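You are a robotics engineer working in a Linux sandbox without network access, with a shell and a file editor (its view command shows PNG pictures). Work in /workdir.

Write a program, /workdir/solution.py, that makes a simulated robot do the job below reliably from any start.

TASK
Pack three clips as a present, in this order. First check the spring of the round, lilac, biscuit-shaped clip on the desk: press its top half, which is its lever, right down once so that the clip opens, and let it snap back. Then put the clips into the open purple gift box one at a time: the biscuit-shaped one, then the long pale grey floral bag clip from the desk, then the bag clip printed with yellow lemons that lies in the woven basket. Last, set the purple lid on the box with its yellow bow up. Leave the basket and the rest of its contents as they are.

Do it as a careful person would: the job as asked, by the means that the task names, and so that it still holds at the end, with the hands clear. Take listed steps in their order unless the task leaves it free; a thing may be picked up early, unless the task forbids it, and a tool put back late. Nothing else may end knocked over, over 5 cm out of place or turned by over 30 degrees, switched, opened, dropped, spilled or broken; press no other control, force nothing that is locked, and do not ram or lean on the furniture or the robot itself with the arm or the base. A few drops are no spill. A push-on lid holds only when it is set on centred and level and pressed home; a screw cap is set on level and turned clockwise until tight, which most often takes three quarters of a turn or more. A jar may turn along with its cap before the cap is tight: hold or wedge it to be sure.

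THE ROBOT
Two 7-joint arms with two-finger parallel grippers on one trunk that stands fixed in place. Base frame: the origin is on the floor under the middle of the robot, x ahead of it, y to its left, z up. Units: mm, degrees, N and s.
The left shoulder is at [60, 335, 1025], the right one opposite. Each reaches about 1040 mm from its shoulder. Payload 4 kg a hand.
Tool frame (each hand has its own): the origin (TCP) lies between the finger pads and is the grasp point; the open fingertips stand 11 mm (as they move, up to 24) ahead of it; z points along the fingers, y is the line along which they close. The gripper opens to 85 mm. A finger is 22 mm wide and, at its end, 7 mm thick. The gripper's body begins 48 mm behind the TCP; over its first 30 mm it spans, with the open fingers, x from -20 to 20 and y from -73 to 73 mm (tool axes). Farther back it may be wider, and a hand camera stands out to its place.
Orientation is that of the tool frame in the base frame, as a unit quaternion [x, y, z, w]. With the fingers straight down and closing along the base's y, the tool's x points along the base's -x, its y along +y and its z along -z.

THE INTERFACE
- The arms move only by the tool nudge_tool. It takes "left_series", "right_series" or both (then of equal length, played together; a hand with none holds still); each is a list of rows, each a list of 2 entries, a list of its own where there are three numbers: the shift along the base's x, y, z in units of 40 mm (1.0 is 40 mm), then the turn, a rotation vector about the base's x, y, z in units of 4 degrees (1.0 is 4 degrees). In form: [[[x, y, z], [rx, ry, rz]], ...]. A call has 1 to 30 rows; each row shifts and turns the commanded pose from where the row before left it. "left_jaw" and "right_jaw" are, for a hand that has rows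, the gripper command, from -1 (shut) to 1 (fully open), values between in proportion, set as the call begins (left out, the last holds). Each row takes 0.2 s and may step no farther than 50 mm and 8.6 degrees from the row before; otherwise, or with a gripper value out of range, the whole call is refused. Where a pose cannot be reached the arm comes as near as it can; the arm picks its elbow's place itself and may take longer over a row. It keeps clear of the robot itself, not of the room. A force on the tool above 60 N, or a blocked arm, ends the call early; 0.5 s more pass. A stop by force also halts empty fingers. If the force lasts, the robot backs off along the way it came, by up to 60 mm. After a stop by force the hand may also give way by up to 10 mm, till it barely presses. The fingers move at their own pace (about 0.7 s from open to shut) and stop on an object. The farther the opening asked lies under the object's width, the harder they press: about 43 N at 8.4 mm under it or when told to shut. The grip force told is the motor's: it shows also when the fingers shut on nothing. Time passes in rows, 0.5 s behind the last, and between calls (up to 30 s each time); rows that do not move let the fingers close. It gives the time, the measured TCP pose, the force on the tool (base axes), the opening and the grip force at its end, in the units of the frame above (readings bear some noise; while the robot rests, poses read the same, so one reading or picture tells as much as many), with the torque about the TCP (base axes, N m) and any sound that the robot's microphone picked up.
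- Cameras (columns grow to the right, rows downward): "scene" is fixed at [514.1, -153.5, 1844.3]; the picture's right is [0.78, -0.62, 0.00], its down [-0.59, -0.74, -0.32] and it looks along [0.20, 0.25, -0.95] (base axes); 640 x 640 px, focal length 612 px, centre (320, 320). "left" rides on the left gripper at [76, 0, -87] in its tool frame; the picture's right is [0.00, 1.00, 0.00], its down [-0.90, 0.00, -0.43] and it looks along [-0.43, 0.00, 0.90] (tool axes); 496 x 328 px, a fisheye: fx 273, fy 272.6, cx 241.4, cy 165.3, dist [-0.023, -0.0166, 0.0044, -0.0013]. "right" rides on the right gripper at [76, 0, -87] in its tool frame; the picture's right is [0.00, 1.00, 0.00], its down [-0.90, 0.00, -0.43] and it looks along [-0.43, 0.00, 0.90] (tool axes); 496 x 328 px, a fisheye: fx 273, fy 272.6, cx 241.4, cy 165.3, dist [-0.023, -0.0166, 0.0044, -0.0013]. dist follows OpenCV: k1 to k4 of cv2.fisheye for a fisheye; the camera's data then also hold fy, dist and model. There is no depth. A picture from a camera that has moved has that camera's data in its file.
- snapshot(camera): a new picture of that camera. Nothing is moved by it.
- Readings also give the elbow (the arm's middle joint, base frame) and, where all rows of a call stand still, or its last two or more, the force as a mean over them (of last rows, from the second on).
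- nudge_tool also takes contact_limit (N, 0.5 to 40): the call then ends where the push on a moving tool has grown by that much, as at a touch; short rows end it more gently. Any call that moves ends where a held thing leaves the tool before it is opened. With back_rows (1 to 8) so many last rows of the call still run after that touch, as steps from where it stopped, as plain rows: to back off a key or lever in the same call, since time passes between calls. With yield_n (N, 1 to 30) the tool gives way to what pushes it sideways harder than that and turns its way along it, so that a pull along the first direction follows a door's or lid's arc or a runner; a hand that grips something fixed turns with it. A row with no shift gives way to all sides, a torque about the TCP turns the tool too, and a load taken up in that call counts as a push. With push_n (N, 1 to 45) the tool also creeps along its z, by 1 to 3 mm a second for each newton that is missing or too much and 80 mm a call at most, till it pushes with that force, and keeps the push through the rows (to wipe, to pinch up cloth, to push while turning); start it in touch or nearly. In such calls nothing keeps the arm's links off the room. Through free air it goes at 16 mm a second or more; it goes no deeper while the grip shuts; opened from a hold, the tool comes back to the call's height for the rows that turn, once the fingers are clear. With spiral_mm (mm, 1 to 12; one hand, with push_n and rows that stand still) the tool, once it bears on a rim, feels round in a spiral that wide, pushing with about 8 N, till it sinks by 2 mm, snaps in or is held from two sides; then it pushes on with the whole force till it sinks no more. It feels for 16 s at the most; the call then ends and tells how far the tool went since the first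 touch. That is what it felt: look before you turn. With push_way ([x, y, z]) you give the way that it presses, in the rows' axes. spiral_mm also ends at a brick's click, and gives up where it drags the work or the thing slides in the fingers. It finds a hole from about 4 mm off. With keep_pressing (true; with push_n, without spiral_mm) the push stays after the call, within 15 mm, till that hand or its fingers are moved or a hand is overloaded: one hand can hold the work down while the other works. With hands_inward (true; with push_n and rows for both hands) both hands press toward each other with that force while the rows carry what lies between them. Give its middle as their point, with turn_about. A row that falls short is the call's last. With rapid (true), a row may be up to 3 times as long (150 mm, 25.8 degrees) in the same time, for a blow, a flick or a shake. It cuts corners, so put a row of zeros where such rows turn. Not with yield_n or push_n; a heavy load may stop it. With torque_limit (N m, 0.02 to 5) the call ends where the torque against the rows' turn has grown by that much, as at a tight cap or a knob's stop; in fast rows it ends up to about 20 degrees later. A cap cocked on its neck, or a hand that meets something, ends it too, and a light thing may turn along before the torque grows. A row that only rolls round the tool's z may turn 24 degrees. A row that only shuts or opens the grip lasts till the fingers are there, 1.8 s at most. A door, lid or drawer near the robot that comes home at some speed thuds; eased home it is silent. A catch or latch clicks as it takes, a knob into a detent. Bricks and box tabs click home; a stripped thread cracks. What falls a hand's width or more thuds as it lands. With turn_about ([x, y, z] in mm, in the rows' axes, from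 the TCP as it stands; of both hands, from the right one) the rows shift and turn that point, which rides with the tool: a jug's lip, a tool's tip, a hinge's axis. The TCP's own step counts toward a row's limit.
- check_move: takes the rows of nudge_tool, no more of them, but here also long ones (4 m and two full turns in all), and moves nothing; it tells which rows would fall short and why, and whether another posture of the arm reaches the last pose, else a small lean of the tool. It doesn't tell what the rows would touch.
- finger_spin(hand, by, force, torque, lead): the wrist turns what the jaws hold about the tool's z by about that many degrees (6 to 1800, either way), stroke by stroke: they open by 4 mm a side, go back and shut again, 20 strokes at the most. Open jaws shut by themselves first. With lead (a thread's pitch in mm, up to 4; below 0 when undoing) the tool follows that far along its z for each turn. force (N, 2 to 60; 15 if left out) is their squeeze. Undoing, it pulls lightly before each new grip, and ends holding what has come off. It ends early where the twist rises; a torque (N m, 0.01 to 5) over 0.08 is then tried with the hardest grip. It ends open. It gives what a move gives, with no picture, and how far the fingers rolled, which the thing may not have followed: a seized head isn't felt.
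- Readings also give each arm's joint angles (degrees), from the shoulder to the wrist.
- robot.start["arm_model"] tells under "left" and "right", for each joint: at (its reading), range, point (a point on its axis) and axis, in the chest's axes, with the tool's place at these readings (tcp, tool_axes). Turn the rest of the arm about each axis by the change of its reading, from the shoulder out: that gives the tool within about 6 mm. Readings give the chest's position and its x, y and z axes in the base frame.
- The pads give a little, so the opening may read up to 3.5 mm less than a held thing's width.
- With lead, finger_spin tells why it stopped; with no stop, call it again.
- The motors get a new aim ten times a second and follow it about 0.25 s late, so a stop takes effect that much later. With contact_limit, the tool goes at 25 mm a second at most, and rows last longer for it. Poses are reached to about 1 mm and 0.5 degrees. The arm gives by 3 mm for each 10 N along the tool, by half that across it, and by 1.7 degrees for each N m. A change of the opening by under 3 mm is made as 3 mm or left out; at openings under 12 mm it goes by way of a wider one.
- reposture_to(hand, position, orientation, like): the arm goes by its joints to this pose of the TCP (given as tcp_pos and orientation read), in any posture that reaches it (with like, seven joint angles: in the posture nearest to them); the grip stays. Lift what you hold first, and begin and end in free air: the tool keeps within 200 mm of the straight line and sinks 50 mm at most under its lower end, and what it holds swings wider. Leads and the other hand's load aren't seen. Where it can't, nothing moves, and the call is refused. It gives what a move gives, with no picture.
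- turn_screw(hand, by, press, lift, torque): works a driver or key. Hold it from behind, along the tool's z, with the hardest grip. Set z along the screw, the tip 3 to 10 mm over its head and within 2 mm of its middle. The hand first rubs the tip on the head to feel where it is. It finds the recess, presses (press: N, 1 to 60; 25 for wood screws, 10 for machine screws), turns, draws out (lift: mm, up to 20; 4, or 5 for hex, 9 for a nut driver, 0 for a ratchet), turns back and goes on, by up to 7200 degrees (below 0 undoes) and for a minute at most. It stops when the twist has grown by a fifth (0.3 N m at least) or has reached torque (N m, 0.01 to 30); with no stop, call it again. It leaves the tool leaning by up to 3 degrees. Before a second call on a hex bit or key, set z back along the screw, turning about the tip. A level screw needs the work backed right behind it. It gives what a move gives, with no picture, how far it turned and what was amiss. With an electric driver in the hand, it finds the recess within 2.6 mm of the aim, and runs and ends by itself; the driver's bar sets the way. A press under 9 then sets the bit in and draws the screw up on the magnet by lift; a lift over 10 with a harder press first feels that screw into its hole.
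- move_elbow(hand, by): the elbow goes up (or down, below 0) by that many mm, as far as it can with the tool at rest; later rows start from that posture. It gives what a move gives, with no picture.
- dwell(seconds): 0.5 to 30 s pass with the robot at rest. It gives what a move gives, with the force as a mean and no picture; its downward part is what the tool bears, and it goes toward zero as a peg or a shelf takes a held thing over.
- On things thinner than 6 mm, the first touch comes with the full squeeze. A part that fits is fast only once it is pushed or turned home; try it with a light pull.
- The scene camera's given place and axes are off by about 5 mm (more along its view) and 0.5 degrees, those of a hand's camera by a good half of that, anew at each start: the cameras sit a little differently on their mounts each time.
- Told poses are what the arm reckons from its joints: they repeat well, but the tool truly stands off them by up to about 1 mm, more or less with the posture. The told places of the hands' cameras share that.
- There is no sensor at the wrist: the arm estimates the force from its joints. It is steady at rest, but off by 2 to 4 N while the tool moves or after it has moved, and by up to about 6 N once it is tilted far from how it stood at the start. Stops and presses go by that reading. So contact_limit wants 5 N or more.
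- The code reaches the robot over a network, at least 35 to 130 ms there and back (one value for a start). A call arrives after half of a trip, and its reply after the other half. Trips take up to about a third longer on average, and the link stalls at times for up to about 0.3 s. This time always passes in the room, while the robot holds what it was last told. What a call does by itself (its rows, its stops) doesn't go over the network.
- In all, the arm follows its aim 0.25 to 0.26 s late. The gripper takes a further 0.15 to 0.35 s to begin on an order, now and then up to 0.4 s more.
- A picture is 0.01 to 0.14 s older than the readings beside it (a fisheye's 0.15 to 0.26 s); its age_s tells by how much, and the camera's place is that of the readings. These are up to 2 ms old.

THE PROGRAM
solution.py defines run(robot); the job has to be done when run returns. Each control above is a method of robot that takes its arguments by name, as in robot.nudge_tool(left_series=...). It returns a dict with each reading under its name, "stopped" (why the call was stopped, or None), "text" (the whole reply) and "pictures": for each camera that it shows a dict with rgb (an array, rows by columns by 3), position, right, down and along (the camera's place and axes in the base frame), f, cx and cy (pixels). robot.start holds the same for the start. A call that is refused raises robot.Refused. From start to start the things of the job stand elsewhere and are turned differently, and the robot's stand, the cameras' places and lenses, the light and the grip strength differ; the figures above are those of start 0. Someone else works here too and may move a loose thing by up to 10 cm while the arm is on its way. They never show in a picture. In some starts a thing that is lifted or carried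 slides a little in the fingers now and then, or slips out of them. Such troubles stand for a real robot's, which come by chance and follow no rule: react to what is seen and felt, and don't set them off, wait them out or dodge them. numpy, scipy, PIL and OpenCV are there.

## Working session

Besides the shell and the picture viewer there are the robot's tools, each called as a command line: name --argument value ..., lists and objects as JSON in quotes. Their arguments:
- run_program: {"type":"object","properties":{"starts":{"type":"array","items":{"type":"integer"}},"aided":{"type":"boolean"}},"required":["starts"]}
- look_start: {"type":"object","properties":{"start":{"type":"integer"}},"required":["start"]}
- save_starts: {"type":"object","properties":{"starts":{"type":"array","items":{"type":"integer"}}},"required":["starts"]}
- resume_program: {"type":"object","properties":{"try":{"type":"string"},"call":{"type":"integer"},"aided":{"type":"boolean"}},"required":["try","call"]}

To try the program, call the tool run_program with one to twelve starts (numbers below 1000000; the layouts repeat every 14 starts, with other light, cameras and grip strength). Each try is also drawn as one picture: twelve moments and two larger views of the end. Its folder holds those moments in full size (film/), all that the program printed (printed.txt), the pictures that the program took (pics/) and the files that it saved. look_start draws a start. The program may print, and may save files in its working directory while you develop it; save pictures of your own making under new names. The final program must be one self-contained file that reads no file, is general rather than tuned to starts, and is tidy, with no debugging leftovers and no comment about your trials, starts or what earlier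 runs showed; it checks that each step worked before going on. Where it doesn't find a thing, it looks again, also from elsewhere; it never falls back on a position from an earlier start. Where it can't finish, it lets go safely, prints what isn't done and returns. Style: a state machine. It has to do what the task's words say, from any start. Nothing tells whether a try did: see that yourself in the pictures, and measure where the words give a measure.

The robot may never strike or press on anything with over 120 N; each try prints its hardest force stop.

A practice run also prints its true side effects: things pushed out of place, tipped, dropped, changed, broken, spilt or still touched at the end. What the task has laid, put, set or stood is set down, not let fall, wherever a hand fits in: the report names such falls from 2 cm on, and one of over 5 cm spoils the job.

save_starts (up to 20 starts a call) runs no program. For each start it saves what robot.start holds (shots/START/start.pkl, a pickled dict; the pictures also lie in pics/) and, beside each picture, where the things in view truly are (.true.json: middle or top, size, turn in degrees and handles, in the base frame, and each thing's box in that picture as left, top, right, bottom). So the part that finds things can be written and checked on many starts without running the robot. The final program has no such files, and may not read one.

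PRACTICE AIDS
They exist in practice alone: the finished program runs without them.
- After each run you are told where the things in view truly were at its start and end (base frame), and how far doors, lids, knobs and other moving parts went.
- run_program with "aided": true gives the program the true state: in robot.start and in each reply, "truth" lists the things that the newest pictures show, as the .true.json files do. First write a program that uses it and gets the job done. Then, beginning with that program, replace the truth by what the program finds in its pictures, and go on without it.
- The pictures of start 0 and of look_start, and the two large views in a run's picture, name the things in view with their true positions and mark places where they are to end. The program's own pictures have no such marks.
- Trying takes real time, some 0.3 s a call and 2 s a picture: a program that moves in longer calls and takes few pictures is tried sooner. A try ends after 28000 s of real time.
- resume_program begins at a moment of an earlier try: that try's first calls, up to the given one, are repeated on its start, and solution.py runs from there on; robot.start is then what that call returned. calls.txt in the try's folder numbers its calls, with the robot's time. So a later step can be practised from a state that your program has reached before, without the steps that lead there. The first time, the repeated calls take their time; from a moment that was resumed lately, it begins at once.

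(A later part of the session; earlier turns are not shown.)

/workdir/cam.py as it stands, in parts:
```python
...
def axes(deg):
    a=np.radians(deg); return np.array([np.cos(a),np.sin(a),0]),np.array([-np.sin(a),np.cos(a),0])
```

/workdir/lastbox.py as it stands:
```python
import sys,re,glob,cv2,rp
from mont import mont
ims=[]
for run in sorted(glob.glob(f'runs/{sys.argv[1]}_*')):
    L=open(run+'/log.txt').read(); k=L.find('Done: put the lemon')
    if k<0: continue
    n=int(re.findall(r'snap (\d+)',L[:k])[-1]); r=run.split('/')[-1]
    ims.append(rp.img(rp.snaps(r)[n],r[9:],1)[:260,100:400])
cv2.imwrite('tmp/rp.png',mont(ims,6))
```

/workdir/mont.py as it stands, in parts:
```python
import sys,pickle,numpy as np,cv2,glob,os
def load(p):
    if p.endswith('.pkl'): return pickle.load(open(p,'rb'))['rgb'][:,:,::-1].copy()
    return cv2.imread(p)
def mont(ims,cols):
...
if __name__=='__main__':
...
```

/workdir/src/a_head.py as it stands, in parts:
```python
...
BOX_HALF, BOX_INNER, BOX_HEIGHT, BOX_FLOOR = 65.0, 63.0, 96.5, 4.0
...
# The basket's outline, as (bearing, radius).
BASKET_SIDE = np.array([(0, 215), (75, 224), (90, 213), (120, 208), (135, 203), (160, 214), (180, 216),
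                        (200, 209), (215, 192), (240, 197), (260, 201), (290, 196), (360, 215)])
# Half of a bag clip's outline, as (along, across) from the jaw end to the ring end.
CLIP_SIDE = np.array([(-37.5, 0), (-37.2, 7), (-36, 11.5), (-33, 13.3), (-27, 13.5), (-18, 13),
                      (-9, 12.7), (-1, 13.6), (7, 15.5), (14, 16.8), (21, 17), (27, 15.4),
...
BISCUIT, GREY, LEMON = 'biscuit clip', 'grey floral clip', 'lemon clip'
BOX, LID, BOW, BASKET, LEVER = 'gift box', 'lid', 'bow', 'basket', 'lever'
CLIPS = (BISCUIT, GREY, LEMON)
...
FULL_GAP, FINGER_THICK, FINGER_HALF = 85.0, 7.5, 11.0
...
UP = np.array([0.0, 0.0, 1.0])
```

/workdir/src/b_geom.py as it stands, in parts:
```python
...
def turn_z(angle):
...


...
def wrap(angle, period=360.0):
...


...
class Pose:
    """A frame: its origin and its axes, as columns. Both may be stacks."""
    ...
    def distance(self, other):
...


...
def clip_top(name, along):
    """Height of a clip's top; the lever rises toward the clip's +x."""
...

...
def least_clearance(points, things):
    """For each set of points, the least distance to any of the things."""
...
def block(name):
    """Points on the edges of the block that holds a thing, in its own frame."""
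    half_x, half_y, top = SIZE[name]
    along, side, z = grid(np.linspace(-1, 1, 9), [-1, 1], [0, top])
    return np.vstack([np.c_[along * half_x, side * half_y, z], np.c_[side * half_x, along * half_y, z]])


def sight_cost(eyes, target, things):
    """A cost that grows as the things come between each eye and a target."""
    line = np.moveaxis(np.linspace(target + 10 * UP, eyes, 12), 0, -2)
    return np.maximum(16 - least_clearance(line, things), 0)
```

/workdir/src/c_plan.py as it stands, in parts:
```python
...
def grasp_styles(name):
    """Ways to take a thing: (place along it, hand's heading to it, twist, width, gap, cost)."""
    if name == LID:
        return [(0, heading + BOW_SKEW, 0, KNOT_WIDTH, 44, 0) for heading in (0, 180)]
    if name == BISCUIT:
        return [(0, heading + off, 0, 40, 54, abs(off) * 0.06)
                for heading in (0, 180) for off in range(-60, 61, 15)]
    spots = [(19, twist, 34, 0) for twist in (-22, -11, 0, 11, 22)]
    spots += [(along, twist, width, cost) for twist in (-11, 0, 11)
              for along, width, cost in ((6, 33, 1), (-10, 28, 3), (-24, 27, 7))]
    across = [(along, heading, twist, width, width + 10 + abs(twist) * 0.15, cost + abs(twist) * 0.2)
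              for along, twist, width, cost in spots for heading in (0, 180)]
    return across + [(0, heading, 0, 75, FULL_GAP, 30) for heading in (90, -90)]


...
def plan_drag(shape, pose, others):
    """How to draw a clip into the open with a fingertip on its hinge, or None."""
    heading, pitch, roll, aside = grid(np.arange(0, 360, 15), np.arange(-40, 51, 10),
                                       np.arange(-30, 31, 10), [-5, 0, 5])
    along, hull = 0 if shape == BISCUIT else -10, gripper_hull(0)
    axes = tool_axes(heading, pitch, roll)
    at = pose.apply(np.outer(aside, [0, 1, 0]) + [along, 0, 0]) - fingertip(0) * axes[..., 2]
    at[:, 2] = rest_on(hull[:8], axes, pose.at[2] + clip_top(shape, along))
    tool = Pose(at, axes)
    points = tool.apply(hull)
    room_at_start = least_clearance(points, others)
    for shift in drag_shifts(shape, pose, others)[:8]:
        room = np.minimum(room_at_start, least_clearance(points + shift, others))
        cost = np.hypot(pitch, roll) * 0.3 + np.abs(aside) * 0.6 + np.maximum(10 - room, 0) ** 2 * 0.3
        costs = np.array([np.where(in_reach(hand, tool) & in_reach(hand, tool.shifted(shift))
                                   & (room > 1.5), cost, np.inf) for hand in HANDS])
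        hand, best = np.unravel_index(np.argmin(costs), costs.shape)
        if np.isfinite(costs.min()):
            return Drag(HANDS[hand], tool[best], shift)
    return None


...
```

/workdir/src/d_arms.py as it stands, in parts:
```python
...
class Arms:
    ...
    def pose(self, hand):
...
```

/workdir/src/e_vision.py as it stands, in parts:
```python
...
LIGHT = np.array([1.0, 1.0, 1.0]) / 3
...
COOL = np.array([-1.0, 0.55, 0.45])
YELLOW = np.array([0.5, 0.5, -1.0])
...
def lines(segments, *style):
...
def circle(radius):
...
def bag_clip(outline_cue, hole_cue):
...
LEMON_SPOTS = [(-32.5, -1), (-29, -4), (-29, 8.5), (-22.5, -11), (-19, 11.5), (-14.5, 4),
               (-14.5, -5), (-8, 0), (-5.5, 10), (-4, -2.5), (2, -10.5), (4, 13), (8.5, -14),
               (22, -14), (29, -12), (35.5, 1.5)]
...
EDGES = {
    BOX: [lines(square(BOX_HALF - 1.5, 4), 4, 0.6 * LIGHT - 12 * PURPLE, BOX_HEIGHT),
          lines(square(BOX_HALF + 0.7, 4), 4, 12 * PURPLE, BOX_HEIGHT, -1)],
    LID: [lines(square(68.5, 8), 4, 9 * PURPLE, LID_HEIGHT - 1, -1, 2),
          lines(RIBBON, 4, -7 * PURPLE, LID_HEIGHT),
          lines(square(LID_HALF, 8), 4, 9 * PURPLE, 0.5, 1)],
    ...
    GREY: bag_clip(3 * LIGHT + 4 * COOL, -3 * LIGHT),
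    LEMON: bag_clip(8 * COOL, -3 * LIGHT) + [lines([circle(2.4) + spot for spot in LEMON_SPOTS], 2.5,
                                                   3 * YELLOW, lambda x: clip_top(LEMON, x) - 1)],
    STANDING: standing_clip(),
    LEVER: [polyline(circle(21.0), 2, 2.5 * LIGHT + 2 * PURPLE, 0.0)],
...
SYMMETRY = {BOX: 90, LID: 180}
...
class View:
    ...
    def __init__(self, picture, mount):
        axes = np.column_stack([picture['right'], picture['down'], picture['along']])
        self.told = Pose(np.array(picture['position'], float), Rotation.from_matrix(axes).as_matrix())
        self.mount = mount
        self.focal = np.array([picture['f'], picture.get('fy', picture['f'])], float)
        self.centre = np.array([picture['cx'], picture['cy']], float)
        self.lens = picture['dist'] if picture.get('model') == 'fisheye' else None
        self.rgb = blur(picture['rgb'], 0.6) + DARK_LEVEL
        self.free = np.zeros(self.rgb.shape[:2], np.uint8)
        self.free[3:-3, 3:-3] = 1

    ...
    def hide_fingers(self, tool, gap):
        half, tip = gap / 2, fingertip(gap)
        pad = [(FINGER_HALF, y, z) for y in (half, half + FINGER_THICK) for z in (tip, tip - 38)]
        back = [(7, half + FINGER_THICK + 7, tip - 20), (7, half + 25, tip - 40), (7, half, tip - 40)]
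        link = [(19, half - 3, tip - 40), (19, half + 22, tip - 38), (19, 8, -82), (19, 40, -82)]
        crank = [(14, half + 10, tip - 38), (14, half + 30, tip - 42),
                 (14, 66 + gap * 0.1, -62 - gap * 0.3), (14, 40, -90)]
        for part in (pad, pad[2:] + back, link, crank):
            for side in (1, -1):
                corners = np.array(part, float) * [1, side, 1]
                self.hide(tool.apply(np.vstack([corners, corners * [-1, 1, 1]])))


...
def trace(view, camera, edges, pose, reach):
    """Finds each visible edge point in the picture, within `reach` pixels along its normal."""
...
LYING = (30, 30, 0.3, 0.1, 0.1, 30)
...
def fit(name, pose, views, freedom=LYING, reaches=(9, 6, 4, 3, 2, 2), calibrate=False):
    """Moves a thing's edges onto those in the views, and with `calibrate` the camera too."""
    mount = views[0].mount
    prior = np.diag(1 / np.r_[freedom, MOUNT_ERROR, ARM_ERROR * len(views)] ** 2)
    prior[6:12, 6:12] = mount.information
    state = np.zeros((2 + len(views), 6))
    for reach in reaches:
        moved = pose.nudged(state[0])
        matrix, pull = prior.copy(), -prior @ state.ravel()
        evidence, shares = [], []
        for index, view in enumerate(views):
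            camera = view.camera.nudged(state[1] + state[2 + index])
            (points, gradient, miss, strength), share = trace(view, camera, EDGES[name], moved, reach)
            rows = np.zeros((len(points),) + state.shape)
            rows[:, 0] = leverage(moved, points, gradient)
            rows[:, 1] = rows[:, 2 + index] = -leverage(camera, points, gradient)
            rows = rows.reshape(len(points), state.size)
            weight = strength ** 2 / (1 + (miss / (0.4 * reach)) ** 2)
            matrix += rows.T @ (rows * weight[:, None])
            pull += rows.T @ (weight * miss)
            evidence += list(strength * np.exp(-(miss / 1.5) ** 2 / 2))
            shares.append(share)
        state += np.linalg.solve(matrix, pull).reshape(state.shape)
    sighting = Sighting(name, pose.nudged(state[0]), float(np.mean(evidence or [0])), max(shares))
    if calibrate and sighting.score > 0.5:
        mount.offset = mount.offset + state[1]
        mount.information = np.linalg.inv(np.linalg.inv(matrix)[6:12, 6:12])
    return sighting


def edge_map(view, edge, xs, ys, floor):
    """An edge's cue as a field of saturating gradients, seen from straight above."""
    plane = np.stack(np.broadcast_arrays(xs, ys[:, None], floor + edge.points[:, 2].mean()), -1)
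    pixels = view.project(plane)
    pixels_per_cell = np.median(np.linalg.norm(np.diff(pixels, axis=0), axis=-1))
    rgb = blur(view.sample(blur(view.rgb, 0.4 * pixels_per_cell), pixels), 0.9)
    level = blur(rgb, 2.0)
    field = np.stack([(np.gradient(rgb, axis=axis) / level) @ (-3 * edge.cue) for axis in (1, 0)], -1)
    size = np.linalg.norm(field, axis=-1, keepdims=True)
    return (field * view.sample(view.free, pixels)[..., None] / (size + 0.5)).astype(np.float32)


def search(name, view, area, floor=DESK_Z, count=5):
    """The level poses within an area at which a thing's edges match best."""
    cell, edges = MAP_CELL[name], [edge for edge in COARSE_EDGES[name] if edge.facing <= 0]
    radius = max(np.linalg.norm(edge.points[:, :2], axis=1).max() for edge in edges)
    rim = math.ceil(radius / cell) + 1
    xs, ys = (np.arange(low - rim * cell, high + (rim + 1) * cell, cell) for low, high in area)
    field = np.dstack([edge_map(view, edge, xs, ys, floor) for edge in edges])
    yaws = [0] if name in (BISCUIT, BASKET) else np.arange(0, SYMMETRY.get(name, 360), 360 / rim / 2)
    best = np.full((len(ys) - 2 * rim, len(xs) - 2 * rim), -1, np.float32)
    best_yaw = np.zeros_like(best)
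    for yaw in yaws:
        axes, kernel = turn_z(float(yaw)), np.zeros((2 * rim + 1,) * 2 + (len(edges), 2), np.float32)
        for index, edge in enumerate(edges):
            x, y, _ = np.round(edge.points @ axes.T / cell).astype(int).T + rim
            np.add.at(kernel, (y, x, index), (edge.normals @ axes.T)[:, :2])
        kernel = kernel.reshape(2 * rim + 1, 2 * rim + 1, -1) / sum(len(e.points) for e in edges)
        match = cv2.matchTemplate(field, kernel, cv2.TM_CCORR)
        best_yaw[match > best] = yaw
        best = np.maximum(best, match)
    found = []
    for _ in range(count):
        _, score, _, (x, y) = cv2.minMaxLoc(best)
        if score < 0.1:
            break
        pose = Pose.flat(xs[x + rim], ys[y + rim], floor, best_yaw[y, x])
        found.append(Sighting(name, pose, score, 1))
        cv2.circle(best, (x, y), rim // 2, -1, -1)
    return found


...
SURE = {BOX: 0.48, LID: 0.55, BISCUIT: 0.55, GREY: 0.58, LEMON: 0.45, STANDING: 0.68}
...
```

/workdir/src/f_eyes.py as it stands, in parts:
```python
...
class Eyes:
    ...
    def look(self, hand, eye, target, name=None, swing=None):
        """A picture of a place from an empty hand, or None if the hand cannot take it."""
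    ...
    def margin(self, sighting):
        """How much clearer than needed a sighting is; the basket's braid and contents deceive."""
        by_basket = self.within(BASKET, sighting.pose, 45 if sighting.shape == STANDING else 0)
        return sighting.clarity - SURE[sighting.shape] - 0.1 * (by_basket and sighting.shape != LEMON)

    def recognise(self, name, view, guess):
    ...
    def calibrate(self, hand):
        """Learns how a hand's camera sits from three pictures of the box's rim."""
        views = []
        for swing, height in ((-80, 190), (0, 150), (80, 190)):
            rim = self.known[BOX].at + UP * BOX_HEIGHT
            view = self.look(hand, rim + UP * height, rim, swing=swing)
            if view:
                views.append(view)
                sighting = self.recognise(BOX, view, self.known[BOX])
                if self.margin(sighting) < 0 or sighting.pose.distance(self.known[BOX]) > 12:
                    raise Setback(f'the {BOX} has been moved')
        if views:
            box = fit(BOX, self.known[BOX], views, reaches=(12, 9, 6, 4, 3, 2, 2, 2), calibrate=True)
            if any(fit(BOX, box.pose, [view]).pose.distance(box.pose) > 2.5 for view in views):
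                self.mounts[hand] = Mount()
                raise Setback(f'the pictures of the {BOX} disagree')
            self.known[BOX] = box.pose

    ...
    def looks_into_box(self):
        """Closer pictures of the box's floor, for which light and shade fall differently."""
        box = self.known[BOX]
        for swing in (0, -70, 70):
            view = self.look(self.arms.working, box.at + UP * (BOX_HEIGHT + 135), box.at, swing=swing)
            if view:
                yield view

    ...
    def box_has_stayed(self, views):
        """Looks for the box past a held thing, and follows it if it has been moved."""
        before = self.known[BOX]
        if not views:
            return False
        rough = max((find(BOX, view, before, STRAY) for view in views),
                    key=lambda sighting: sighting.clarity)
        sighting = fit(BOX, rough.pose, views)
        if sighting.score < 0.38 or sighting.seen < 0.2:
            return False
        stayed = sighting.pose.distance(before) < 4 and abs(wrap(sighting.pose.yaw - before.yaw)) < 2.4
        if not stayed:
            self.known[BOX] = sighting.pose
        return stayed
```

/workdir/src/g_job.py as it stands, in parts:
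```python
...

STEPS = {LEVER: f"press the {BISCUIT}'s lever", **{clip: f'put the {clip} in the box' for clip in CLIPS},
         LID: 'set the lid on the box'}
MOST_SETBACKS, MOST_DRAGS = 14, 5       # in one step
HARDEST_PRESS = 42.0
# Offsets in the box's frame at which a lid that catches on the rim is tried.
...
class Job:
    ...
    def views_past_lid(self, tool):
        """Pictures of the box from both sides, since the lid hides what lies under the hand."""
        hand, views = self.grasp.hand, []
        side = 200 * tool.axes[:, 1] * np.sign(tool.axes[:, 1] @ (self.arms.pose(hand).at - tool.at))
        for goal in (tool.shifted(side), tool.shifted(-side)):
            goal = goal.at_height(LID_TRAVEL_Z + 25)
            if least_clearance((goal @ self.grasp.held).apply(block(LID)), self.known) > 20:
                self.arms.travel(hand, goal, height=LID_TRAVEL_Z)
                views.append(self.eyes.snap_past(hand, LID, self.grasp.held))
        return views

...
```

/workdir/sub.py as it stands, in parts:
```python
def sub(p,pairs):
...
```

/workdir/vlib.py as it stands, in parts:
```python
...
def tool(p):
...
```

```bash
cd /workdir && cat > tmp/e.py <<'E'
from sub import sub
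sub('src/a_head.py',[("""BASKET_SIDE = np.array([(0, 215), (75, 224), (90, 213), (120, 208), (135, 203), (160, 214), (180, 216),
                        (200, 209), (215, 192), (240, 197), (260, 201), (290, 196), (360, 215)])
""","""BASKET_SIDE = np.array([(0, 215), (75, 224), (90, 213), (120, 208), (135, 203), (160, 214),
                        (180, 216), (200, 209), (215, 192), (240, 197), (260, 201), (290, 196),
                        (360, 215)])
""")])
sub('src/b_geom.py',[("""    return np.vstack([np.c_[along * half_x, side * half_y, z], np.c_[side * half_x, along * half_y, z]])
""","""    return np.vstack([np.c_[along, side, z], np.c_[side, along, z]]) * [half_x, half_y, 1]
"""),
("""    return np.maximum(16 - least_clearance(line, things), 0)
""","""    return np.maximum(16 - least_clearance(line, things), 0)

""")])
sub('src/c_plan.py',[("""    across = [(along, heading, twist, width, width + 10 + abs(twist) * 0.15, cost + abs(twist) * 0.2)
""","""    across = [(along, heading, twist, width, width + 10 + abs(twist) * 0.15, cost + abs(twist) / 5)
"""),
("""        cost = np.hypot(pitch, roll) * 0.3 + np.abs(aside) * 0.6 + np.maximum(10 - room, 0) ** 2 * 0.3
""","""        cost = np.hypot(pitch, roll) + np.abs(aside) * 2 + np.maximum(10 - room, 0) ** 2
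""")])
sub('src/e_vision.py',[("""    LEMON: bag_clip(8 * COOL, -3 * LIGHT) + [lines([circle(2.4) + spot for spot in LEMON_SPOTS], 2.5,
                                                   3 * YELLOW, lambda x: clip_top(LEMON, x) - 1)],
""","""    LEMON: [*bag_clip(8 * COOL, -3 * LIGHT),
            lines([circle(2.4) + spot for spot in LEMON_SPOTS], 2.5, 3 * YELLOW,
                  lambda x: clip_top(LEMON, x) - 1)],
"""),
("""        axes = np.column_stack([picture['right'], picture['down'], picture['along']])
        self.told = Pose(np.array(picture['position'], float), Rotation.from_matrix(axes).as_matrix())
""","""        axes = Rotation.from_matrix(np.c_[picture['right'], picture['down'], picture['along']])
        self.told = Pose(np.array(picture['position'], float), axes.as_matrix())
"""),
("""        back = [(7, half + FINGER_THICK + 7, tip - 20), (7, half + 25, tip - 40), (7, half, tip - 40)]
""","""        back = [(7, half + 14.5, tip - 20), (7, half + 25, tip - 40), (7, half, tip - 40)]
"""),
("""            (points, gradient, miss, strength), share = trace(view, camera, EDGES[name], moved, reach)
""","""            found, share = trace(view, camera, EDGES[name], moved, reach)
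            points, gradient, miss, strength = found
"""),
("""    field = np.stack([(np.gradient(rgb, axis=axis) / level) @ (-3 * edge.cue) for axis in (1, 0)], -1)
""","""    field = np.dstack([(np.gradient(rgb, axis=axis) / level) @ (-3 * edge.cue) for axis in (1, 0)])
"""),
("""    yaws = [0] if name in (BISCUIT, BASKET) else np.arange(0, SYMMETRY.get(name, 360), 360 / rim / 2)
""","""    yaws = [0] if name in (BISCUIT, BASKET) else np.arange(0, SYMMETRY.get(name, 360), 180 / rim)
"""),
("""        axes, kernel = turn_z(float(yaw)), np.zeros((2 * rim + 1,) * 2 + (len(edges), 2), np.float32)
""","""        axes = turn_z(float(yaw))
        kernel = np.zeros((2 * rim + 1, 2 * rim + 1, len(edges), 2), np.float32)
""")])
sub('src/f_eyes.py',[("""        return sighting.clarity - SURE[sighting.shape] - 0.1 * (by_basket and sighting.shape != LEMON)
""","""        doubt = 0.1 if by_basket and sighting.shape != LEMON else 0
        return sighting.clarity - SURE[sighting.shape] - doubt
"""),
("""            box = fit(BOX, self.known[BOX], views, reaches=(12, 9, 6, 4, 3, 2, 2, 2), calibrate=True)
""","""            box = fit(BOX, self.known[BOX], views, LYING, (12, 9, 6, 4, 3, 2, 2, 2), calibrate=True)
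"""),
("""        box = self.known[BOX]
        for swing in (0, -70, 70):
            view = self.look(self.arms.working, box.at + UP * (BOX_HEIGHT + 135), box.at, swing=swing)
""","""        floor = self.known[BOX].at
        for swing in (0, -70, 70):
            view = self.look(self.arms.working, floor + UP * (BOX_HEIGHT + 135), floor, swing=swing)
"""),
("""        stayed = sighting.pose.distance(before) < 4 and abs(wrap(sighting.pose.yaw - before.yaw)) < 2.4
        if not stayed:
            self.known[BOX] = sighting.pose
        return stayed
""","""        if sighting.pose.distance(before) < 4 and abs(wrap(sighting.pose.yaw - before.yaw)) < 2.4:
            return True
        self.known[BOX] = sighting.pose
        return False
""")])
sub('src/g_job.py',[("""STEPS = {LEVER: f"press the {BISCUIT}'s lever", **{clip: f'put the {clip} in the box' for clip in CLIPS},
         LID: 'set the lid on the box'}
""","""STEPS = {LEVER: f"press the {BISCUIT}'s lever",
         **{clip: f'put the {clip} in the box' for clip in CLIPS},
         LID: 'set the lid on the box'}
"""),
("""        hand, views = self.grasp.hand, []
        side = 200 * tool.axes[:, 1] * np.sign(tool.axes[:, 1] @ (self.arms.pose(hand).at - tool.at))
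""","""        hand, across, views = self.grasp.hand, tool.axes[:, 1], []
        side = 200 * across * np.sign(across @ (self.arms.pose(hand).at - tool.at))
""")])
E
PYTHONPATH=. python tmp/e.py;  awk 'length>100{print FILENAME": "FNR": "length}' src/*.py; ./mk.sh; cp -r src tmp/src_v4; python t_all.py 0 2>&1 | tail -4
```

```text
1786 solution.py
30
```

run_program --starts '[136,137,138,139,140,141,142,143,144,145,146,147]'

```text
start 136: the program ran to its end; ended at 231 s after 128 calls; force stops 0; side effects: none; picture: runs/020_start136/film.png
truly, at the start (base frame, mm): biscuit clip lever middle [715.0, 64.0, 770.0], turned to -0.0 degrees (shut 0.0, open 16.0); biscuit shaped clip middle [714.0, 64.0, 764.0], turned -77.0 degrees; gift box middle [661.0, -145.0, 808.0], turned 97.0 degrees; grey floral bag clip middle [803.0, -176.0, 765.0], turned -60.0 degrees; lemon print bag clip middle [880.0, 283.0, 775.0], turned -69.0 degrees; box lid middle [635.0, -462.0, 786.0], turned 49.0 degrees
truly, at the end (base frame, mm): biscuit clip lever middle [682.0, -162.0, 774.0], turned to -0.0 degrees (shut 0.0, open 16.0); gift box middle [661.0, -145.0, 808.0], turned 97.0 degrees; box lid middle [662.0, -146.0, 857.0], turned 7.0 degrees
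truly, parts that move: biscuit clip lever turns from 0 (shut) to 16 (open) degrees: -0 at the start, -0 to 16 on the way, -0 at the end; grey floral bag clip lever turns from 0 (shut) to 20 (open) degrees: -0 at the start, -0 to -0 on the way, -0 at the end; label maker power key slides from 0 (shut) to 2 (open) mm: -0 at the start, -0 to -0 on the way, -0 at the end; top right drawer cabinet drawer slides from 0 (shut) to 315 (open) mm: 0 at the start, 0 to 0 on the way, 0 at the end; label maker print key slides from 0 (shut) to 2 (open) mm: -0 at the start, -0 to -0 on the way, -0 at the end; label maker space key slides from 0 (shut) to 2 (open) mm: -0 at the start, -0 to -0 on the way, -0 at the end; label maker delete key slides from 0 (shut) to 2 (open) mm: -0 at the start, -0 to -0 on the way, -0 at the end; embosser lever turns from -22 (shut) to 2 (open) degrees: -22 at the start, -22 to -22 on the way, -22 at the end
 steps done: 5

start 137: the program ran to its end; ended at 219 s after 125 calls; force stops 0; side effects: none; picture: runs/020_start137/film.png
truly, at the start (base frame, mm): biscuit clip lever middle [685.0, 73.0, 770.0], turned to -0.0 degrees (shut 0.0, open 16.0); biscuit shaped clip middle [686.0, 73.0, 764.0], turned 104.0 degrees; gift box middle [578.0, -40.0, 808.0], turned 89.0 degrees; grey floral bag clip middle [762.0, -146.0, 765.0], turned -160.0 degrees; lemon print bag clip middle [830.0, 283.0, 775.0], turned -69.0 degrees; box lid middle [759.0, -377.0, 786.0], turned 11.0 degrees
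truly, at the end (base frame, mm): biscuit clip lever middle [595.0, -25.0, 774.0], turned to -0.0 degrees (shut 0.0, open 16.0); gift box middle [578.0, -40.0, 808.0], turned 89.0 degrees; lemon print bag clip middle [550.0, -11.0, 773.0], turned -46.0 degrees; box lid middle [579.0, -41.0, 857.0], turned -2.0 degrees
truly, parts that move: biscuit clip lever turns from 0 (shut) to 16 (open) degrees: -0 at the start, -0 to 16 on the way, -0 at the end; grey floral bag clip lever turns from 0 (shut) to 20 (open) degrees: -0 at the start, -0 to -0 on the way, -0 at the end; lemon print bag clip lever turns from 0 (shut) to 20 (open) degrees: -0 at the start, -0 to -0 on the way, -0 at the end; label maker power key slides from 0 (shut) to 2 (open) mm: -0 at the start, -0 to -0 on the way, -0 at the end; label maker print key slides from 0 (shut) to 2 (open) mm: -0 at the start, -0 to -0 on the way, -0 at the end; label maker space key slides from 0 (shut) to 2 (open) mm: -0 at the start, -0 to -0 on the way, -0 at the end; label maker letter Z key slides from 0 (shut) to 2 (open) mm: -0 at the start, -0 to -0 on the way, -0 at the end; label maker delete key slides from 0 (shut) to 2 (open) mm: -0 at the start, -0 to -0 on the way, -0 at the end
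 steps done: 5

start 138: the program ran to its end; ended at 239 s after 133 calls; force stops 0; side effects: none; picture: runs/020_start138/film.png
truly, at the start (base frame, mm): biscuit clip lever middle [733.0, -19.0, 770.0], turned to -0.0 degrees (shut 0.0, open 16.0); biscuit shaped clip middle [734.0, -19.0, 764.0], turned 128.0 degrees; gift box middle [600.0, -64.0, 808.0], turned -123.0 degrees; grey floral bag clip middle [785.0, -194.0, 765.0], turned 64.0 degrees; lemon print bag clip middle [880.0, 283.0, 775.0], turned -69.0 degrees; box lid middle [766.0, -425.0, 786.0], turned 160.0 degrees
truly, at the end (base frame, mm): biscuit clip lever middle [622.0, -60.0, 774.0], turned to -0.0 degrees (shut 0.0, open 16.0); gift box middle [600.0, -64.0, 808.0], turned -123.0 degrees; lemon print bag clip middle [600.0, -48.0, 782.0], turned -65.0 degrees; box lid middle [601.0, -64.0, 857.0], turned -123.0 degrees
truly, parts that move: biscuit clip lever turns from 0 (shut) to 16 (open) degrees: -0 at the start, -0 to 16 on the way, -0 at the end; grey floral bag clip lever turns from 0 (shut) to 20 (open) degrees: -0 at the start, -0 to -0 on the way, -0 at the end; lemon print bag clip lever turns from 0 (shut) to 20 (open) degrees: -0 at the start, -0 to -0 on the way, -0 at the end; label maker power key slides from 0 (shut) to 2 (open) mm: -0 at the start, -0 to -0 on the way, -0 at the end; label maker print key slides from 0 (shut) to 2 (open) mm: -0 at the start, -0 to -0 on the way, -0 at the end; label maker space key slides from 0 (shut) to 2 (open) mm: -0 at the start, -0 to -0 on the way, -0 at the end; label maker delete key slides from 0 (shut) to 2 (open) mm: -0 at the start, -0 to -0 on the way, -0 at the end; label maker letter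 Z key slides from 0 (shut) to 2 (open) mm: -0 at the start, -0 to -0 on the way, -0 at the end
 steps done: 5

start 139: the program ran to its end; ended at 271 s after 156 calls; force stops 0; side effects: none; picture: runs/020_start139/film.png
truly, at the start (base frame, mm): biscuit clip lever middle [480.0, 102.0, 770.0], turned to -0.0 degrees (shut 0.0, open 16.0); biscuit shaped clip middle [480.0, 103.0, 764.0], turned 166.0 degrees; gift box middle [504.0, -31.0, 808.0], turned -65.0 degrees; grey floral bag clip middle [735.0, -217.0, 765.0], turned 38.0 degrees; lemon print bag clip middle [780.0, 233.0, 775.0], turned -69.0 degrees; box lid middle [500.0, -275.0, 786.0], turned 39.0 degrees
truly, at the end (base frame, mm): biscuit clip lever middle [593.0, -72.0, 774.0], turned to -0.0 degrees (shut 0.0, open 16.0); gift box middle [568.0, -63.0, 808.0], turned -67.0 degrees; lemon print bag clip middle [582.0, -67.0, 781.0], turned -23.0 degrees; box lid middle [569.0, -63.0, 857.0], turned 23.0 degrees; floral pocket mirror middle [741.0, 355.0, 765.0], turned -130.0 degrees
truly, parts that move: biscuit clip lever turns from 0 (shut) to 16 (open) degrees: -0 at the start, -0 to 16 on the way, -0 at the end; grey floral bag clip lever turns from 0 (shut) to 20 (open) degrees: -0 at the start, -0 to -0 on the way, -0 at the end; lemon print bag clip lever turns from 0 (shut) to 20 (open) degrees: -0 at the start, -0 to -0 on the way, -0 at the end; label maker power key slides from 0 (shut) to 2 (open) mm: -0 at the start, -0 to -0 on the way, -0 at the end; correction tape supply reel turns from 0 (shut) to 360 (open) degrees: -0 at the start, -0 to -0 on the way, 0 at the end; label maker print key slides from 0 (shut) to 2 (open) mm: -0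 at the start, -0 to -0 on the way, -0 at the end; label maker space key slides from 0 (shut) to 2 (open) mm: -0 at the start, -0 to -0 on the way, -0 at the end; label maker delete key slides from 0 (shut) to 2 (open) mm: -0 at the start, -0 to -0 on the way, -0 at the end
Setback in CALIBRATE: the gift box has been moved
Setback in PICK: what the right hand held has slipped out steps done: 5

start 140: the program ran to its end; ended at 232 s after 124 calls; force stops 0; side effects: none; picture: runs/020_start140/film.png
truly, at the start (base frame, mm): biscuit clip lever middle [608.0, 132.0, 770.0], turned to -0.0 degrees (shut 0.0, open 16.0); biscuit shaped clip middle [609.0, 132.0, 764.0], turned 114.0 degrees; gift box middle [681.0, -85.0, 808.0], turned 3.0 degrees; grey floral bag clip middle [889.0, -149.0, 765.0], turned 103.0 degrees; lemon print bag clip middle [880.0, 333.0, 775.0], turned -69.0 degrees; box lid middle [667.0, -306.0, 786.0], turned -77.0 degrees
truly, at the end (base frame, mm): biscuit clip lever middle [700.0, -101.0, 774.0], turned to -0.0 degrees (shut 0.0, open 16.0); gift box middle [681.0, -84.0, 808.0], turned 2.0 degrees; box lid middle [681.0, -84.0, 857.0], turned -179.0 degrees
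truly, parts that move: biscuit clip lever turns from 0 (shut) to 16 (open) degrees: -0 at the start, -0 to 16 on the way, -0 at the end; grey floral bag clip lever turns from 0 (shut) to 20 (open) degrees: -0 at the start, -0 to -0 on the way, -0 at the end; label maker power key slides from 0 (shut) to 2 (open) mm: -0 at the start, -0 to -0 on the way, -0 at the end; label maker print key slides from 0 (shut) to 2 (open) mm: -0 at the start, -0 to -0 on the way, -0 at the end; top right drawer cabinet drawer slides from 0 (shut) to 315 (open) mm: 0 at the start, 0 to 0 on the way, 0 at the end; label maker space key slides from 0 (shut) to 2 (open) mm: -0 at the start, -0 to -0 on the way, -0 at the end; label maker delete key slides from 0 (shut) to 2 (open) mm: -0 at the start, -0 to -0 on the way, -0 at the end; label maker letter N key slides from 0 (shut) to 2 (open) mm: -0 at the start, -0 to -0 on the way, -0 at the end
Setback in STOW: the biscuit clip has slipped out steps done: 5

start 141: the program ran to its end; ended at 238 s after 125 calls; force stops 0; side effects: none; picture: runs/020_start141/film.png
truly, at the start (base frame, mm): biscuit clip lever middle [618.0, 125.0, 770.0], turned to -0.0 degrees (shut 0.0, open 16.0); gift box middle [495.0, 35.0, 808.0], turned -7.0 degrees; grey floral bag clip middle [776.0, -86.0, 765.0], turned -163.0 degrees; lemon print bag clip middle [780.0, 333.0, 775.0], turned -69.0 degrees; box lid middle [571.0, -292.0, 786.0], turned -166.0 degrees
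truly, at the end (base frame, mm): biscuit clip lever middle [480.0, 59.0, 774.0], turned to -0.0 degrees (shut 0.0, open 16.0); gift box middle [495.0, 35.0, 808.0], turned -7.0 degrees; grey floral bag clip middle [474.0, 13.0, 769.0], turned 119.0 degrees; lemon print bag clip middle [514.0, 30.0, 776.0], turned 126.0 degrees; box lid middle [495.0, 35.0, 857.0], turned 172.0 degrees; floral pocket mirror middle [741.0, 455.0, 765.0], turned -130.0 degrees
truly, parts that move: biscuit clip lever turns from 0 (shut) to 16 (open) degrees: -0 at the start, -0 to 16 on the way, -0 at the end; grey floral bag clip lever turns from 0 (shut) to 20 (open) degrees: -0 at the start, -0 to -0 on the way, -0 at the end; lemon print bag clip lever turns from 0 (shut) to 20 (open) degrees: -0 at the start, -0 to -0 on the way, -0 at the end; label maker power key slides from 0 (shut) to 2 (open) mm: -0 at the start, -0 to -0 on the way, -0 at the end; label maker print key slides from 0 (shut) to 2 (open) mm: -0 at the start, -0 to -0 on the way, -0 at the end; label maker space key slides from 0 (shut) to 2 (open) mm: -0 at the start, -0 to -0 on the way, -0 at the end; label maker delete key slides from 0 (shut) to 2 (open) mm: -0 at the start, -0 to -0 on the way, -0 at the end; label maker letter Z key slides from 0 (shut) to 2 (open) mm: -0 at the start, -0 to -0 on the way, -0 at the end
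 steps done: 5

start 142: the program ran to its end; ended at 322 s after 185 calls; force stops 0; side effects: none; picture: runs/020_start142/film.png
truly, at the start (base frame, mm): biscuit clip lever middle [714.0, 95.0, 770.0], turned to -0.0 degrees (shut 0.0, open 16.0); biscuit shaped clip middle [715.0, 95.0, 764.0], turned 87.0 degrees; gift box middle [668.0, -56.0, 808.0], turned 39.0 degrees; grey floral bag clip middle [810.0, -78.0, 765.0], turned -167.0 degrees; lemon print bag clip middle [880.0, 333.0, 775.0], turned -69.0 degrees; box lid middle [787.0, -449.0, 786.0], turned -14.0 degrees
truly, at the end (base frame, mm): biscuit clip lever middle [695.0, -60.0, 774.0], turned to -0.0 degrees (shut 0.0, open 16.0); gift box middle [668.0, -56.0, 808.0], turned 39.0 degrees; grey floral bag clip middle [639.0, -57.0, 769.0], turned -9.0 degrees; lemon print bag clip middle [680.0, -63.0, 784.0], turned -179.0 degrees; box lid middle [669.0, -56.0, 857.0], turned 40.0 degrees
truly, parts that move: biscuit clip lever turns from 0 (shut) to 16 (open) degrees: -0 at the start, -0 to 16 on the way, -0 at the end; grey floral bag clip lever turns from 0 (shut) to 20 (open) degrees: -0 at the start, -0 to -0 on the way, -0 at the end; label maker power key slides from 0 (shut) to 2 (open) mm: -0 at the start, -0 to -0 on the way, -0 at the end; top right drawer cabinet drawer slides from 0 (shut) to 315 (open) mm: 0 at the start, 0 to 0 on the way, 0 at the end; label maker print key slides from 0 (shut) to 2 (open) mm: -0 at the start, -0 to -0 on the way, -0 at the end; label maker space key slides from 0 (shut) to 2 (open) mm: -0 at the start, -0 to -0 on the way, -0 at the end; label maker delete key slides from 0 (shut) to 2 (open) mm: -0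 at the start, -0 to -0 on the way, -0 at the end; label maker letter Z key slides from 0 (shut) to 2 (open) mm: -0 at the start, -0 to -0 on the way, -0 at the end
Setback in PICK: the grey floral clip has been moved
Setback in PICK: what the right hand held has slipped out
Setback in CAP: what the right hand held has slipped out
Setback in CAP: what the right hand held has slipped out steps done: 5

start 143: the program ran to its end; ended at 262 s after 143 calls; force stops 0; side effects: none; picture: runs/020_start143/film.png
truly, at the start (base frame, mm): biscuit clip lever middle [487.0, 104.0, 770.0], turned to -0.0 degrees (shut 0.0, open 16.0); biscuit shaped clip middle [487.0, 103.0, 764.0], turned 28.0 degrees; gift box middle [574.0, -87.0, 808.0], turned 5.0 degrees; grey floral bag clip middle [742.0, -177.0, 765.0], turned -124.0 degrees; lemon print bag clip middle [780.0, 233.0, 775.0], turned -69.0 degrees; box lid middle [487.0, -324.0, 786.0], turned -30.0 degrees
truly, at the end (base frame, mm): biscuit clip lever middle [558.0, -73.0, 774.0], turned to -0.0 degrees (shut 0.0, open 16.0); gift box middle [574.0, -87.0, 808.0], turned 5.0 degrees; grey floral bag clip middle [599.0, -70.0, 769.0], turned -22.0 degrees; lemon print bag clip middle [578.0, -107.0, 776.0], turned -35.0 degrees; box lid middle [574.0, -87.0, 857.0], turned 5.0 degrees; lemon print bag clip lever middle [577.0, -111.0, 782.0], turned to -0.0 degrees (shut 0.0, open 20.0); floral pocket mirror middle [741.0, 355.0, 765.0], turned -130.0 degrees
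truly, parts that move: biscuit clip lever turns from 0 (shut) to 16 (open) degrees: -0 at the start, -0 to 16 on the way, -0 at the end; grey floral bag clip lever turns from 0 (shut) to 20 (open) degrees: -0 at the start, -0 to -0 on the way, -0 at the end; lemon print bag clip lever turns from 0 (shut) to 20 (open) degrees: -0 at the start, -0 to -0 on the way, -0 at the end; label maker power key slides from 0 (shut) to 2 (open) mm: -0 at the start, -0 to -0 on the way, -0 at the end; correction tape supply reel turns from 0 (shut) to 360 (open) degrees: -0 at the start, -0 to -0 on the way, 0 at the end; label maker lid turns from 0 (shut) to 105 (open) degrees: -0 at the start, -0 to -0 on the way, -0 at the end; label maker print key slides from 0 (shut) to 2 (open) mm: -0 at the start, -0 to -0 on the way, -0 at the end; label maker space key slides from 0 (shut) to 2 (open) mm: -0 at the start, -0 to -0 on the way, -0 at the end
Setback in PRESS: the biscuit clip is no longer where it was steps done: 5

start 144: the program ran to its end; ended at 306 s after 189 calls; force stops 0; side effects: none; picture: runs/020_start144/film.png
truly, at the start (base frame, mm): biscuit clip lever middle [641.0, 160.0, 770.0], turned to -0.0 degrees (shut 0.0, open 16.0); biscuit shaped clip middle [640.0, 159.0, 764.0], turned -45.0 degrees; gift box middle [597.0, -5.0, 808.0], turned 138.0 degrees; grey floral bag clip middle [763.0, -39.0, 765.0], turned 111.0 degrees; lemon print bag clip middle [830.0, 283.0, 775.0], turned -69.0 degrees; box lid middle [670.0, -245.0, 786.0], turned -143.0 degrees
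truly, at the end (base frame, mm): biscuit clip lever middle [621.0, -6.0, 774.0], turned to -0.0 degrees (shut 0.0, open 16.0); gift box middle [597.0, -7.0, 808.0], turned 137.0 degrees; box lid middle [597.0, -8.0, 857.0], turned 47.0 degrees
truly, parts that move: biscuit clip lever turns from 0 (shut) to 16 (open) degrees: -0 at the start, -0 to 16 on the way, -0 at the end; grey floral bag clip lever turns from 0 (shut) to 20 (open) degrees: -0 at the start, -0 to -0 on the way, -0 at the end; lemon print bag clip lever turns from 0 (shut) to 20 (open) degrees: -0 at the start, -0 to -0 on the way, -0 at the end; correction tape supply reel turns from 0 (shut) to 360 (open) degrees: -0 at the start, -0 to -0 on the way, -0 at the end; label maker power key slides from 0 (shut) to 2 (open) mm: -0 at the start, -0 to -0 on the way, -0 at the end; correction tape takeup reel turns from 0 (shut) to 360 (open) degrees: -0 at the start, -0 to -0 on the way, -0 at the end; label maker print key slides from 0 (shut) to 2 (open) mm: -0 at the start, -0 to -0 on the way, -0 at the end; label maker delete key slides from 0 (shut) to 2 (open) mm: -0 at the start, -0 to -0 on the way, -0 at the end
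Setback in CAP: the lid caught on the rim
Setback in CAP: the lid caught on the rim
Setback in CAP: the lid caught on the rim
Setback in CAP: the lid caught on the rim
Setback in CAP: the lid caught on the rim steps done: 5

start 145: the program ran to its end; ended at 229 s after 129 calls; force stops 0; side effects: none; picture: runs/020_start145/film.png
truly, at the start (base frame, mm): biscuit clip lever middle [683.0, 171.0, 770.0], turned to -0.0 degrees (shut 0.0, open 16.0); biscuit shaped clip middle [682.0, 172.0, 764.0], turned -137.0 degrees; gift box middle [602.0, -22.0, 808.0], turned -84.0 degrees; grey floral bag clip middle [738.0, -80.0, 765.0], turned -62.0 degrees; lemon print bag clip middle [830.0, 283.0, 775.0], turned -69.0 degrees; box lid middle [770.0, -263.0, 786.0], turned 170.0 degrees
truly, at the end (base frame, mm): biscuit clip lever middle [586.0, -40.0, 774.0], turned to -0.0 degrees (shut 0.0, open 16.0); gift box middle [602.0, -22.0, 808.0], turned -84.0 degrees; box lid middle [602.0, -22.0, 857.0], turned -175.0 degrees
truly, parts that move: biscuit clip lever turns from 0 (shut) to 16 (open) degrees: -0 at the start, -0 to 16 on the way, -0 at the end; grey floral bag clip lever turns from 0 (shut) to 20 (open) degrees: -0 at the start, -0 to -0 on the way, -0 at the end; lemon print bag clip lever turns from 0 (shut) to 20 (open) degrees: -0 at the start, -0 to -0 on the way, -0 at the end; label maker power key slides from 0 (shut) to 2 (open) mm: -0 at the start, -0 to -0 on the way, -0 at the end; correction tape supply reel turns from 0 (shut) to 360 (open) degrees: -0 at the start, -0 to -0 on the way, 0 at the end; label maker print key slides from 0 (shut) to 2 (open) mm: -0 at the start, -0 to -0 on the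 way, -0 at the end; label maker space key slides from 0 (shut) to 2 (open) mm: -0 at the start, -0 to -0 on the way, -0 at the end; label maker letter Z key slides from 0 (shut) to 2 (open) mm: -0 at the start, -0 to -0 on the way, -0 at the end
 steps done: 5

start 146: the program ran to its end; ended at 224 s after 123 calls; force stops 0; side effects: none; picture: runs/020_start146/film.png
truly, at the start (base frame, mm): biscuit clip lever middle [665.0, 96.0, 770.0], turned to -0.0 degrees (shut 0.0, open 16.0); biscuit shaped clip middle [664.0, 96.0, 764.0], turned -51.0 degrees; gift box middle [707.0, -166.0, 808.0], turned -107.0 degrees; grey floral bag clip middle [848.0, -185.0, 765.0], turned -26.0 degrees; lemon print bag clip middle [880.0, 283.0, 775.0], turned -69.0 degrees; box lid middle [699.0, -495.0, 786.0], turned 134.0 degrees
truly, at the end (base frame, mm): biscuit clip lever middle [694.0, -139.0, 774.0], turned to -0.0 degrees (shut 0.0, open 16.0); gift box middle [707.0, -166.0, 808.0], turned -107.0 degrees; grey floral bag clip middle [716.0, -196.0, 769.0], turned -154.0 degrees; lemon print bag clip middle [731.0, -149.0, 777.0], turned -135.0 degrees; box lid middle [707.0, -166.0, 857.0], turned 163.0 degrees
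truly, parts that move: biscuit clip lever turns from 0 (shut) to 16 (open) degrees: -0 at the start, -0 to 16 on the way, -0 at the end; grey floral bag clip lever turns from 0 (shut) to 20 (open) degrees: -0 at the start, -0 to -0 on the way, -0 at the end; label maker power key slides from 0 (shut) to 2 (open) mm: -0 at the start, -0 to -0 on the way, -0 at the end; label maker print key slides from 0 (shut) to 2 (open) mm: -0 at the start, -0 to -0 on the way, -0 at the end; label maker space key slides from 0 (shut) to 2 (open) mm: -0 at the start, -0 to -0 on the way, -0 at the end; label maker delete key slides from 0 (shut) to 2 (open) mm: -0 at the start, -0 to -0 on the way, -0 at the end; label maker letter C key slides from 0 (shut) to 2 (open) mm: -0 at the start, -0 to -0 on the way, -0 at the end; top right drawer cabinet drawer slides from 0 (shut) to 315 (open) mm: 0 at the start, 0 to 0 on the way, 0 at the end
 steps done: 5

start 147: the program ran to its end; ended at 246 s after 133 calls; force stops 0; side effects: none; picture: runs/020_start147/film.png
truly, at the start (base frame, mm): biscuit clip lever middle [487.0, 140.0, 770.0], turned to -0.0 degrees (shut 0.0, open 16.0); biscuit shaped clip middle [487.0, 139.0, 764.0], turned 13.0 degrees; gift box middle [534.0, -63.0, 808.0], turned 80.0 degrees; grey floral bag clip middle [684.0, -137.0, 765.0], turned -103.0 degrees; lemon print bag clip middle [780.0, 333.0, 775.0], turned -69.0 degrees; box lid middle [500.0, -260.0, 786.0], turned 117.0 degrees; grey floral bag clip lever middle [681.0, -137.0, 772.0], turned to -0.0 degrees (shut 0.0, open 20.0)
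truly, at the end (base frame, mm): biscuit clip lever middle [549.0, -83.0, 774.0], turned to -0.0 degrees (shut 0.0, open 16.0); gift box middle [534.0, -63.0, 808.0], turned 80.0 degrees; grey floral bag clip middle [531.0, -47.0, 769.0], turned -48.0 degrees; box lid middle [534.0, -63.0, 857.0], turned -11.0 degrees; floral pocket mirror middle [741.0, 455.0, 765.0], turned -130.0 degrees; lemon print bag clip lever middle [547.0, -73.0, 788.0], turned to -0.0 degrees (shut 0.0, open 20.0)
truly, parts that move: biscuit clip lever turns from 0 (shut) to 16 (open) degrees: -0 at the start, -0 to 16 on the way, -0 at the end; grey floral bag clip lever turns from 0 (shut) to 20 (open) degrees: -0 at the start, -0 to -0 on the way, -0 at the end; top right drawer cabinet drawer slides from 0 (shut) to 315 (open) mm: 0 at the start, 0 to 0 on the way, 0 at the end; label maker power key slides from 0 (shut) to 2 (open) mm: -0 at the start, -0 to -0 on the way, -0 at the end; label maker print key slides from 0 (shut) to 2 (open) mm: -0 at the start, -0 to -0 on the way, -0 at the end; label maker space key slides from 0 (shut) to 2 (open) mm: -0 at the start, -0 to -0 on the way, -0 at the end; label maker delete key slides from 0 (shut) to 2 (open) mm: -0 at the start, -0 to -0 on the way, -0 at the end; lemon print bag clip lever turns from 0 (shut) to 20 (open) degrees: -0 at the start, -0 to -0 on the way, -0 at the end
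 steps done: 5
```

```bash
cd /workdir; python lastbox.py 020; grep -A200 "^FIND \['lid" runs/020_start144/log.txt | grep -v snap | cut -c1-175 | grep -E "fit|find|CL|grasp|Setback" | head -60
```

```text
      find lid (671.3 -245.3 760.4 y37.1 t0.0) d13.1 0.96/1.00
      find gift box (599.0 -5.4 760.0 y47.7 t0.0) d1.9 0.74/0.95
      grasp right [ 671.3 -245.3  816.9] rel -175 lean [0. 0. 0.] gap 44 cost 0.0
      find lid (671.1 -246.1 760.2 y37.2 t0.0) d0.8 0.96/0.92
    202.3 r n3 [671.4, -246.0, 847.0] h-138 l0 F[-1.1, 1.0, -0.4] g44.4/0.1 q[64, -25, 68, -131] CL 
      find lid (670.7 -245.7 760.1 y37.2 t0.0) d0.5 0.94/0.83
    204.6 r n2 [670.6, -245.6, 816.8] h-138 l0 F[-0.3, 0.7, -0.5] g44.4/0.0 q[65, -25, 66, -130] CL 
      find gift box (600.6 -5.9 760.0 y47.8 t0.0) d1.7 0.74/0.64
      find gift box (597.8 -4.5 760.0 y47.8 t0.0) d1.5 0.57/0.99
      fit box_has_stayed gift box (599.1 -5.3 759.9 y47.9 t0.0) d1.6 0.62/1.00
      fit cap lid (598.8 -5.6 862.7 y-132.5 t0.4) d0.7 0.88/0.66
    223.0 r n2 [599.9, -5.3, 913.6] h53 l1 F[1.0, 0.2, 1.2] g17.2/24.2 q[54, -1, 76, 23] CL ["stopped in row 1 (right hand): the force on the tool changed by as much as was as
Setback in CAP: the lid caught on the rim
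      find gift box (600.6 -5.4 760.0 y47.7 t0.0) d1.6 0.73/0.63
      find gift box (597.4 -4.6 760.0 y47.9 t0.0) d1.8 0.57/0.98
      fit box_has_stayed gift box (598.9 -5.2 759.9 y48.1 t0.0) d1.7 0.62/1.00
      fit cap lid (600.4 -4.9 862.5 y-131.3 t1.7) d1.5 0.85/0.69
    238.4 r n3 [598.5, -5.8, 907.7] h52 l1 F[-2.1, 0.3, -0.6] g17.6/34.1 q[52, -1, 78, 22] CL ["stopped in row 2 (right hand): the force on the tool changed by as much as was 
Setback in CAP: the lid caught on the rim
      find gift box (599.5 -6.2 760.0 y47.5 t0.0) d1.0 0.75/0.62
      find gift box (595.2 -4.9 759.9 y47.7 t0.0) d3.8 0.57/1.00
      fit box_has_stayed gift box (597.2 -5.7 759.7 y47.9 t0.0) d2.4 0.63/1.00
      fit cap lid (600.0 -5.6 864.9 y-132.2 t0.3) d0.2 0.85/0.70
    253.4 r n3 [600.7, -7.0, 914.5] h52 l1 F[0.7, -1.1, 0.0] g17.2/33.4 q[52, 0, 78, 21] CL ["stopped in row 2 (right hand): the force on the tool changed by as much as was as
Setback in CAP: the lid caught on the rim
      find gift box (599.1 -6.0 760.0 y47.4 t0.0) d0.7 0.76/0.63
      find gift box (595.2 -6.0 759.9 y47.6 t0.0) d3.9 0.57/1.00
      fit box_has_stayed gift box (597.1 -6.2 759.8 y47.8 t0.0) d2.0 0.64/1.00
      fit cap lid (599.3 -6.2 864.2 y-132.7 t0.6) d0.4 0.85/0.68
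    268.2 r n2 [597.4, -3.3, 913.2] h52 l1 F[0.1, 1.2, -1.4] g17.2/33.5 q[51, 0, 79, 21] CL ["stopped in row 1 (right hand): the force on the tool changed by as much as was as
Setback in CAP: the lid caught on the rim
      find gift box (594.3 -5.3 759.9 y47.6 t0.0) d4.7 0.57/1.00
      find gift box (598.6 -5.7 760.0 y47.5 t0.0) d0.5 0.72/0.62
      fit box_has_stayed gift box (596.4 -5.7 759.8 y47.9 t0.0) d2.2 0.62/1.00
      fit cap lid (597.6 -5.6 864.6 y-132.3 t2.1) d1.6 0.89/0.66
    283.2 r n2 [600.3, -2.7, 911.3] h52 l1 F[0.7, 0.5, -2.3] g17.2/33.9 q[54, -1, 76, 22] CL ["stopped in row 1 (right hand): the force on the tool changed by as much as was a
Setback in CAP: the lid caught on the rim
      find gift box (598.9 -6.6 760.0 y47.5 t0.0) d1.3 0.72/0.65
      find gift box (594.7 -5.8 759.9 y47.6 t0.0) d4.3 0.58/1.00
      fit box_has_stayed gift box (596.8 -6.3 759.8 y47.8 t0.0) d2.2 0.62/1.00
      fit cap lid (599.6 -6.6 864.1 y-132.3 t1.1) d0.5 0.89/0.65
    297.8 r n2 [596.7, -8.3, 888.3] h52 l1 F[-0.5, 1.0, 1.5] g17.2/33.9 q[59, -1, 70, 22] CL ["stopped in row 2 (right hand): the force on the tool changed by as much as was a
      find lid (597.6 -7.2 831.5 y-133.6 t1.0) d1.2 0.94/1.00
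      find lid (597.6 -7.3 831.6 y-133.6 t1.0) d1.2 0.94/1.00
      find lid (597.6 -7.3 831.8 y-133.6 t1.0) d1.2 0.94/1.00
      find lid (597.6 -7.3 831.9 y-133.6 t1.0) d1.2 0.94/1.00
```

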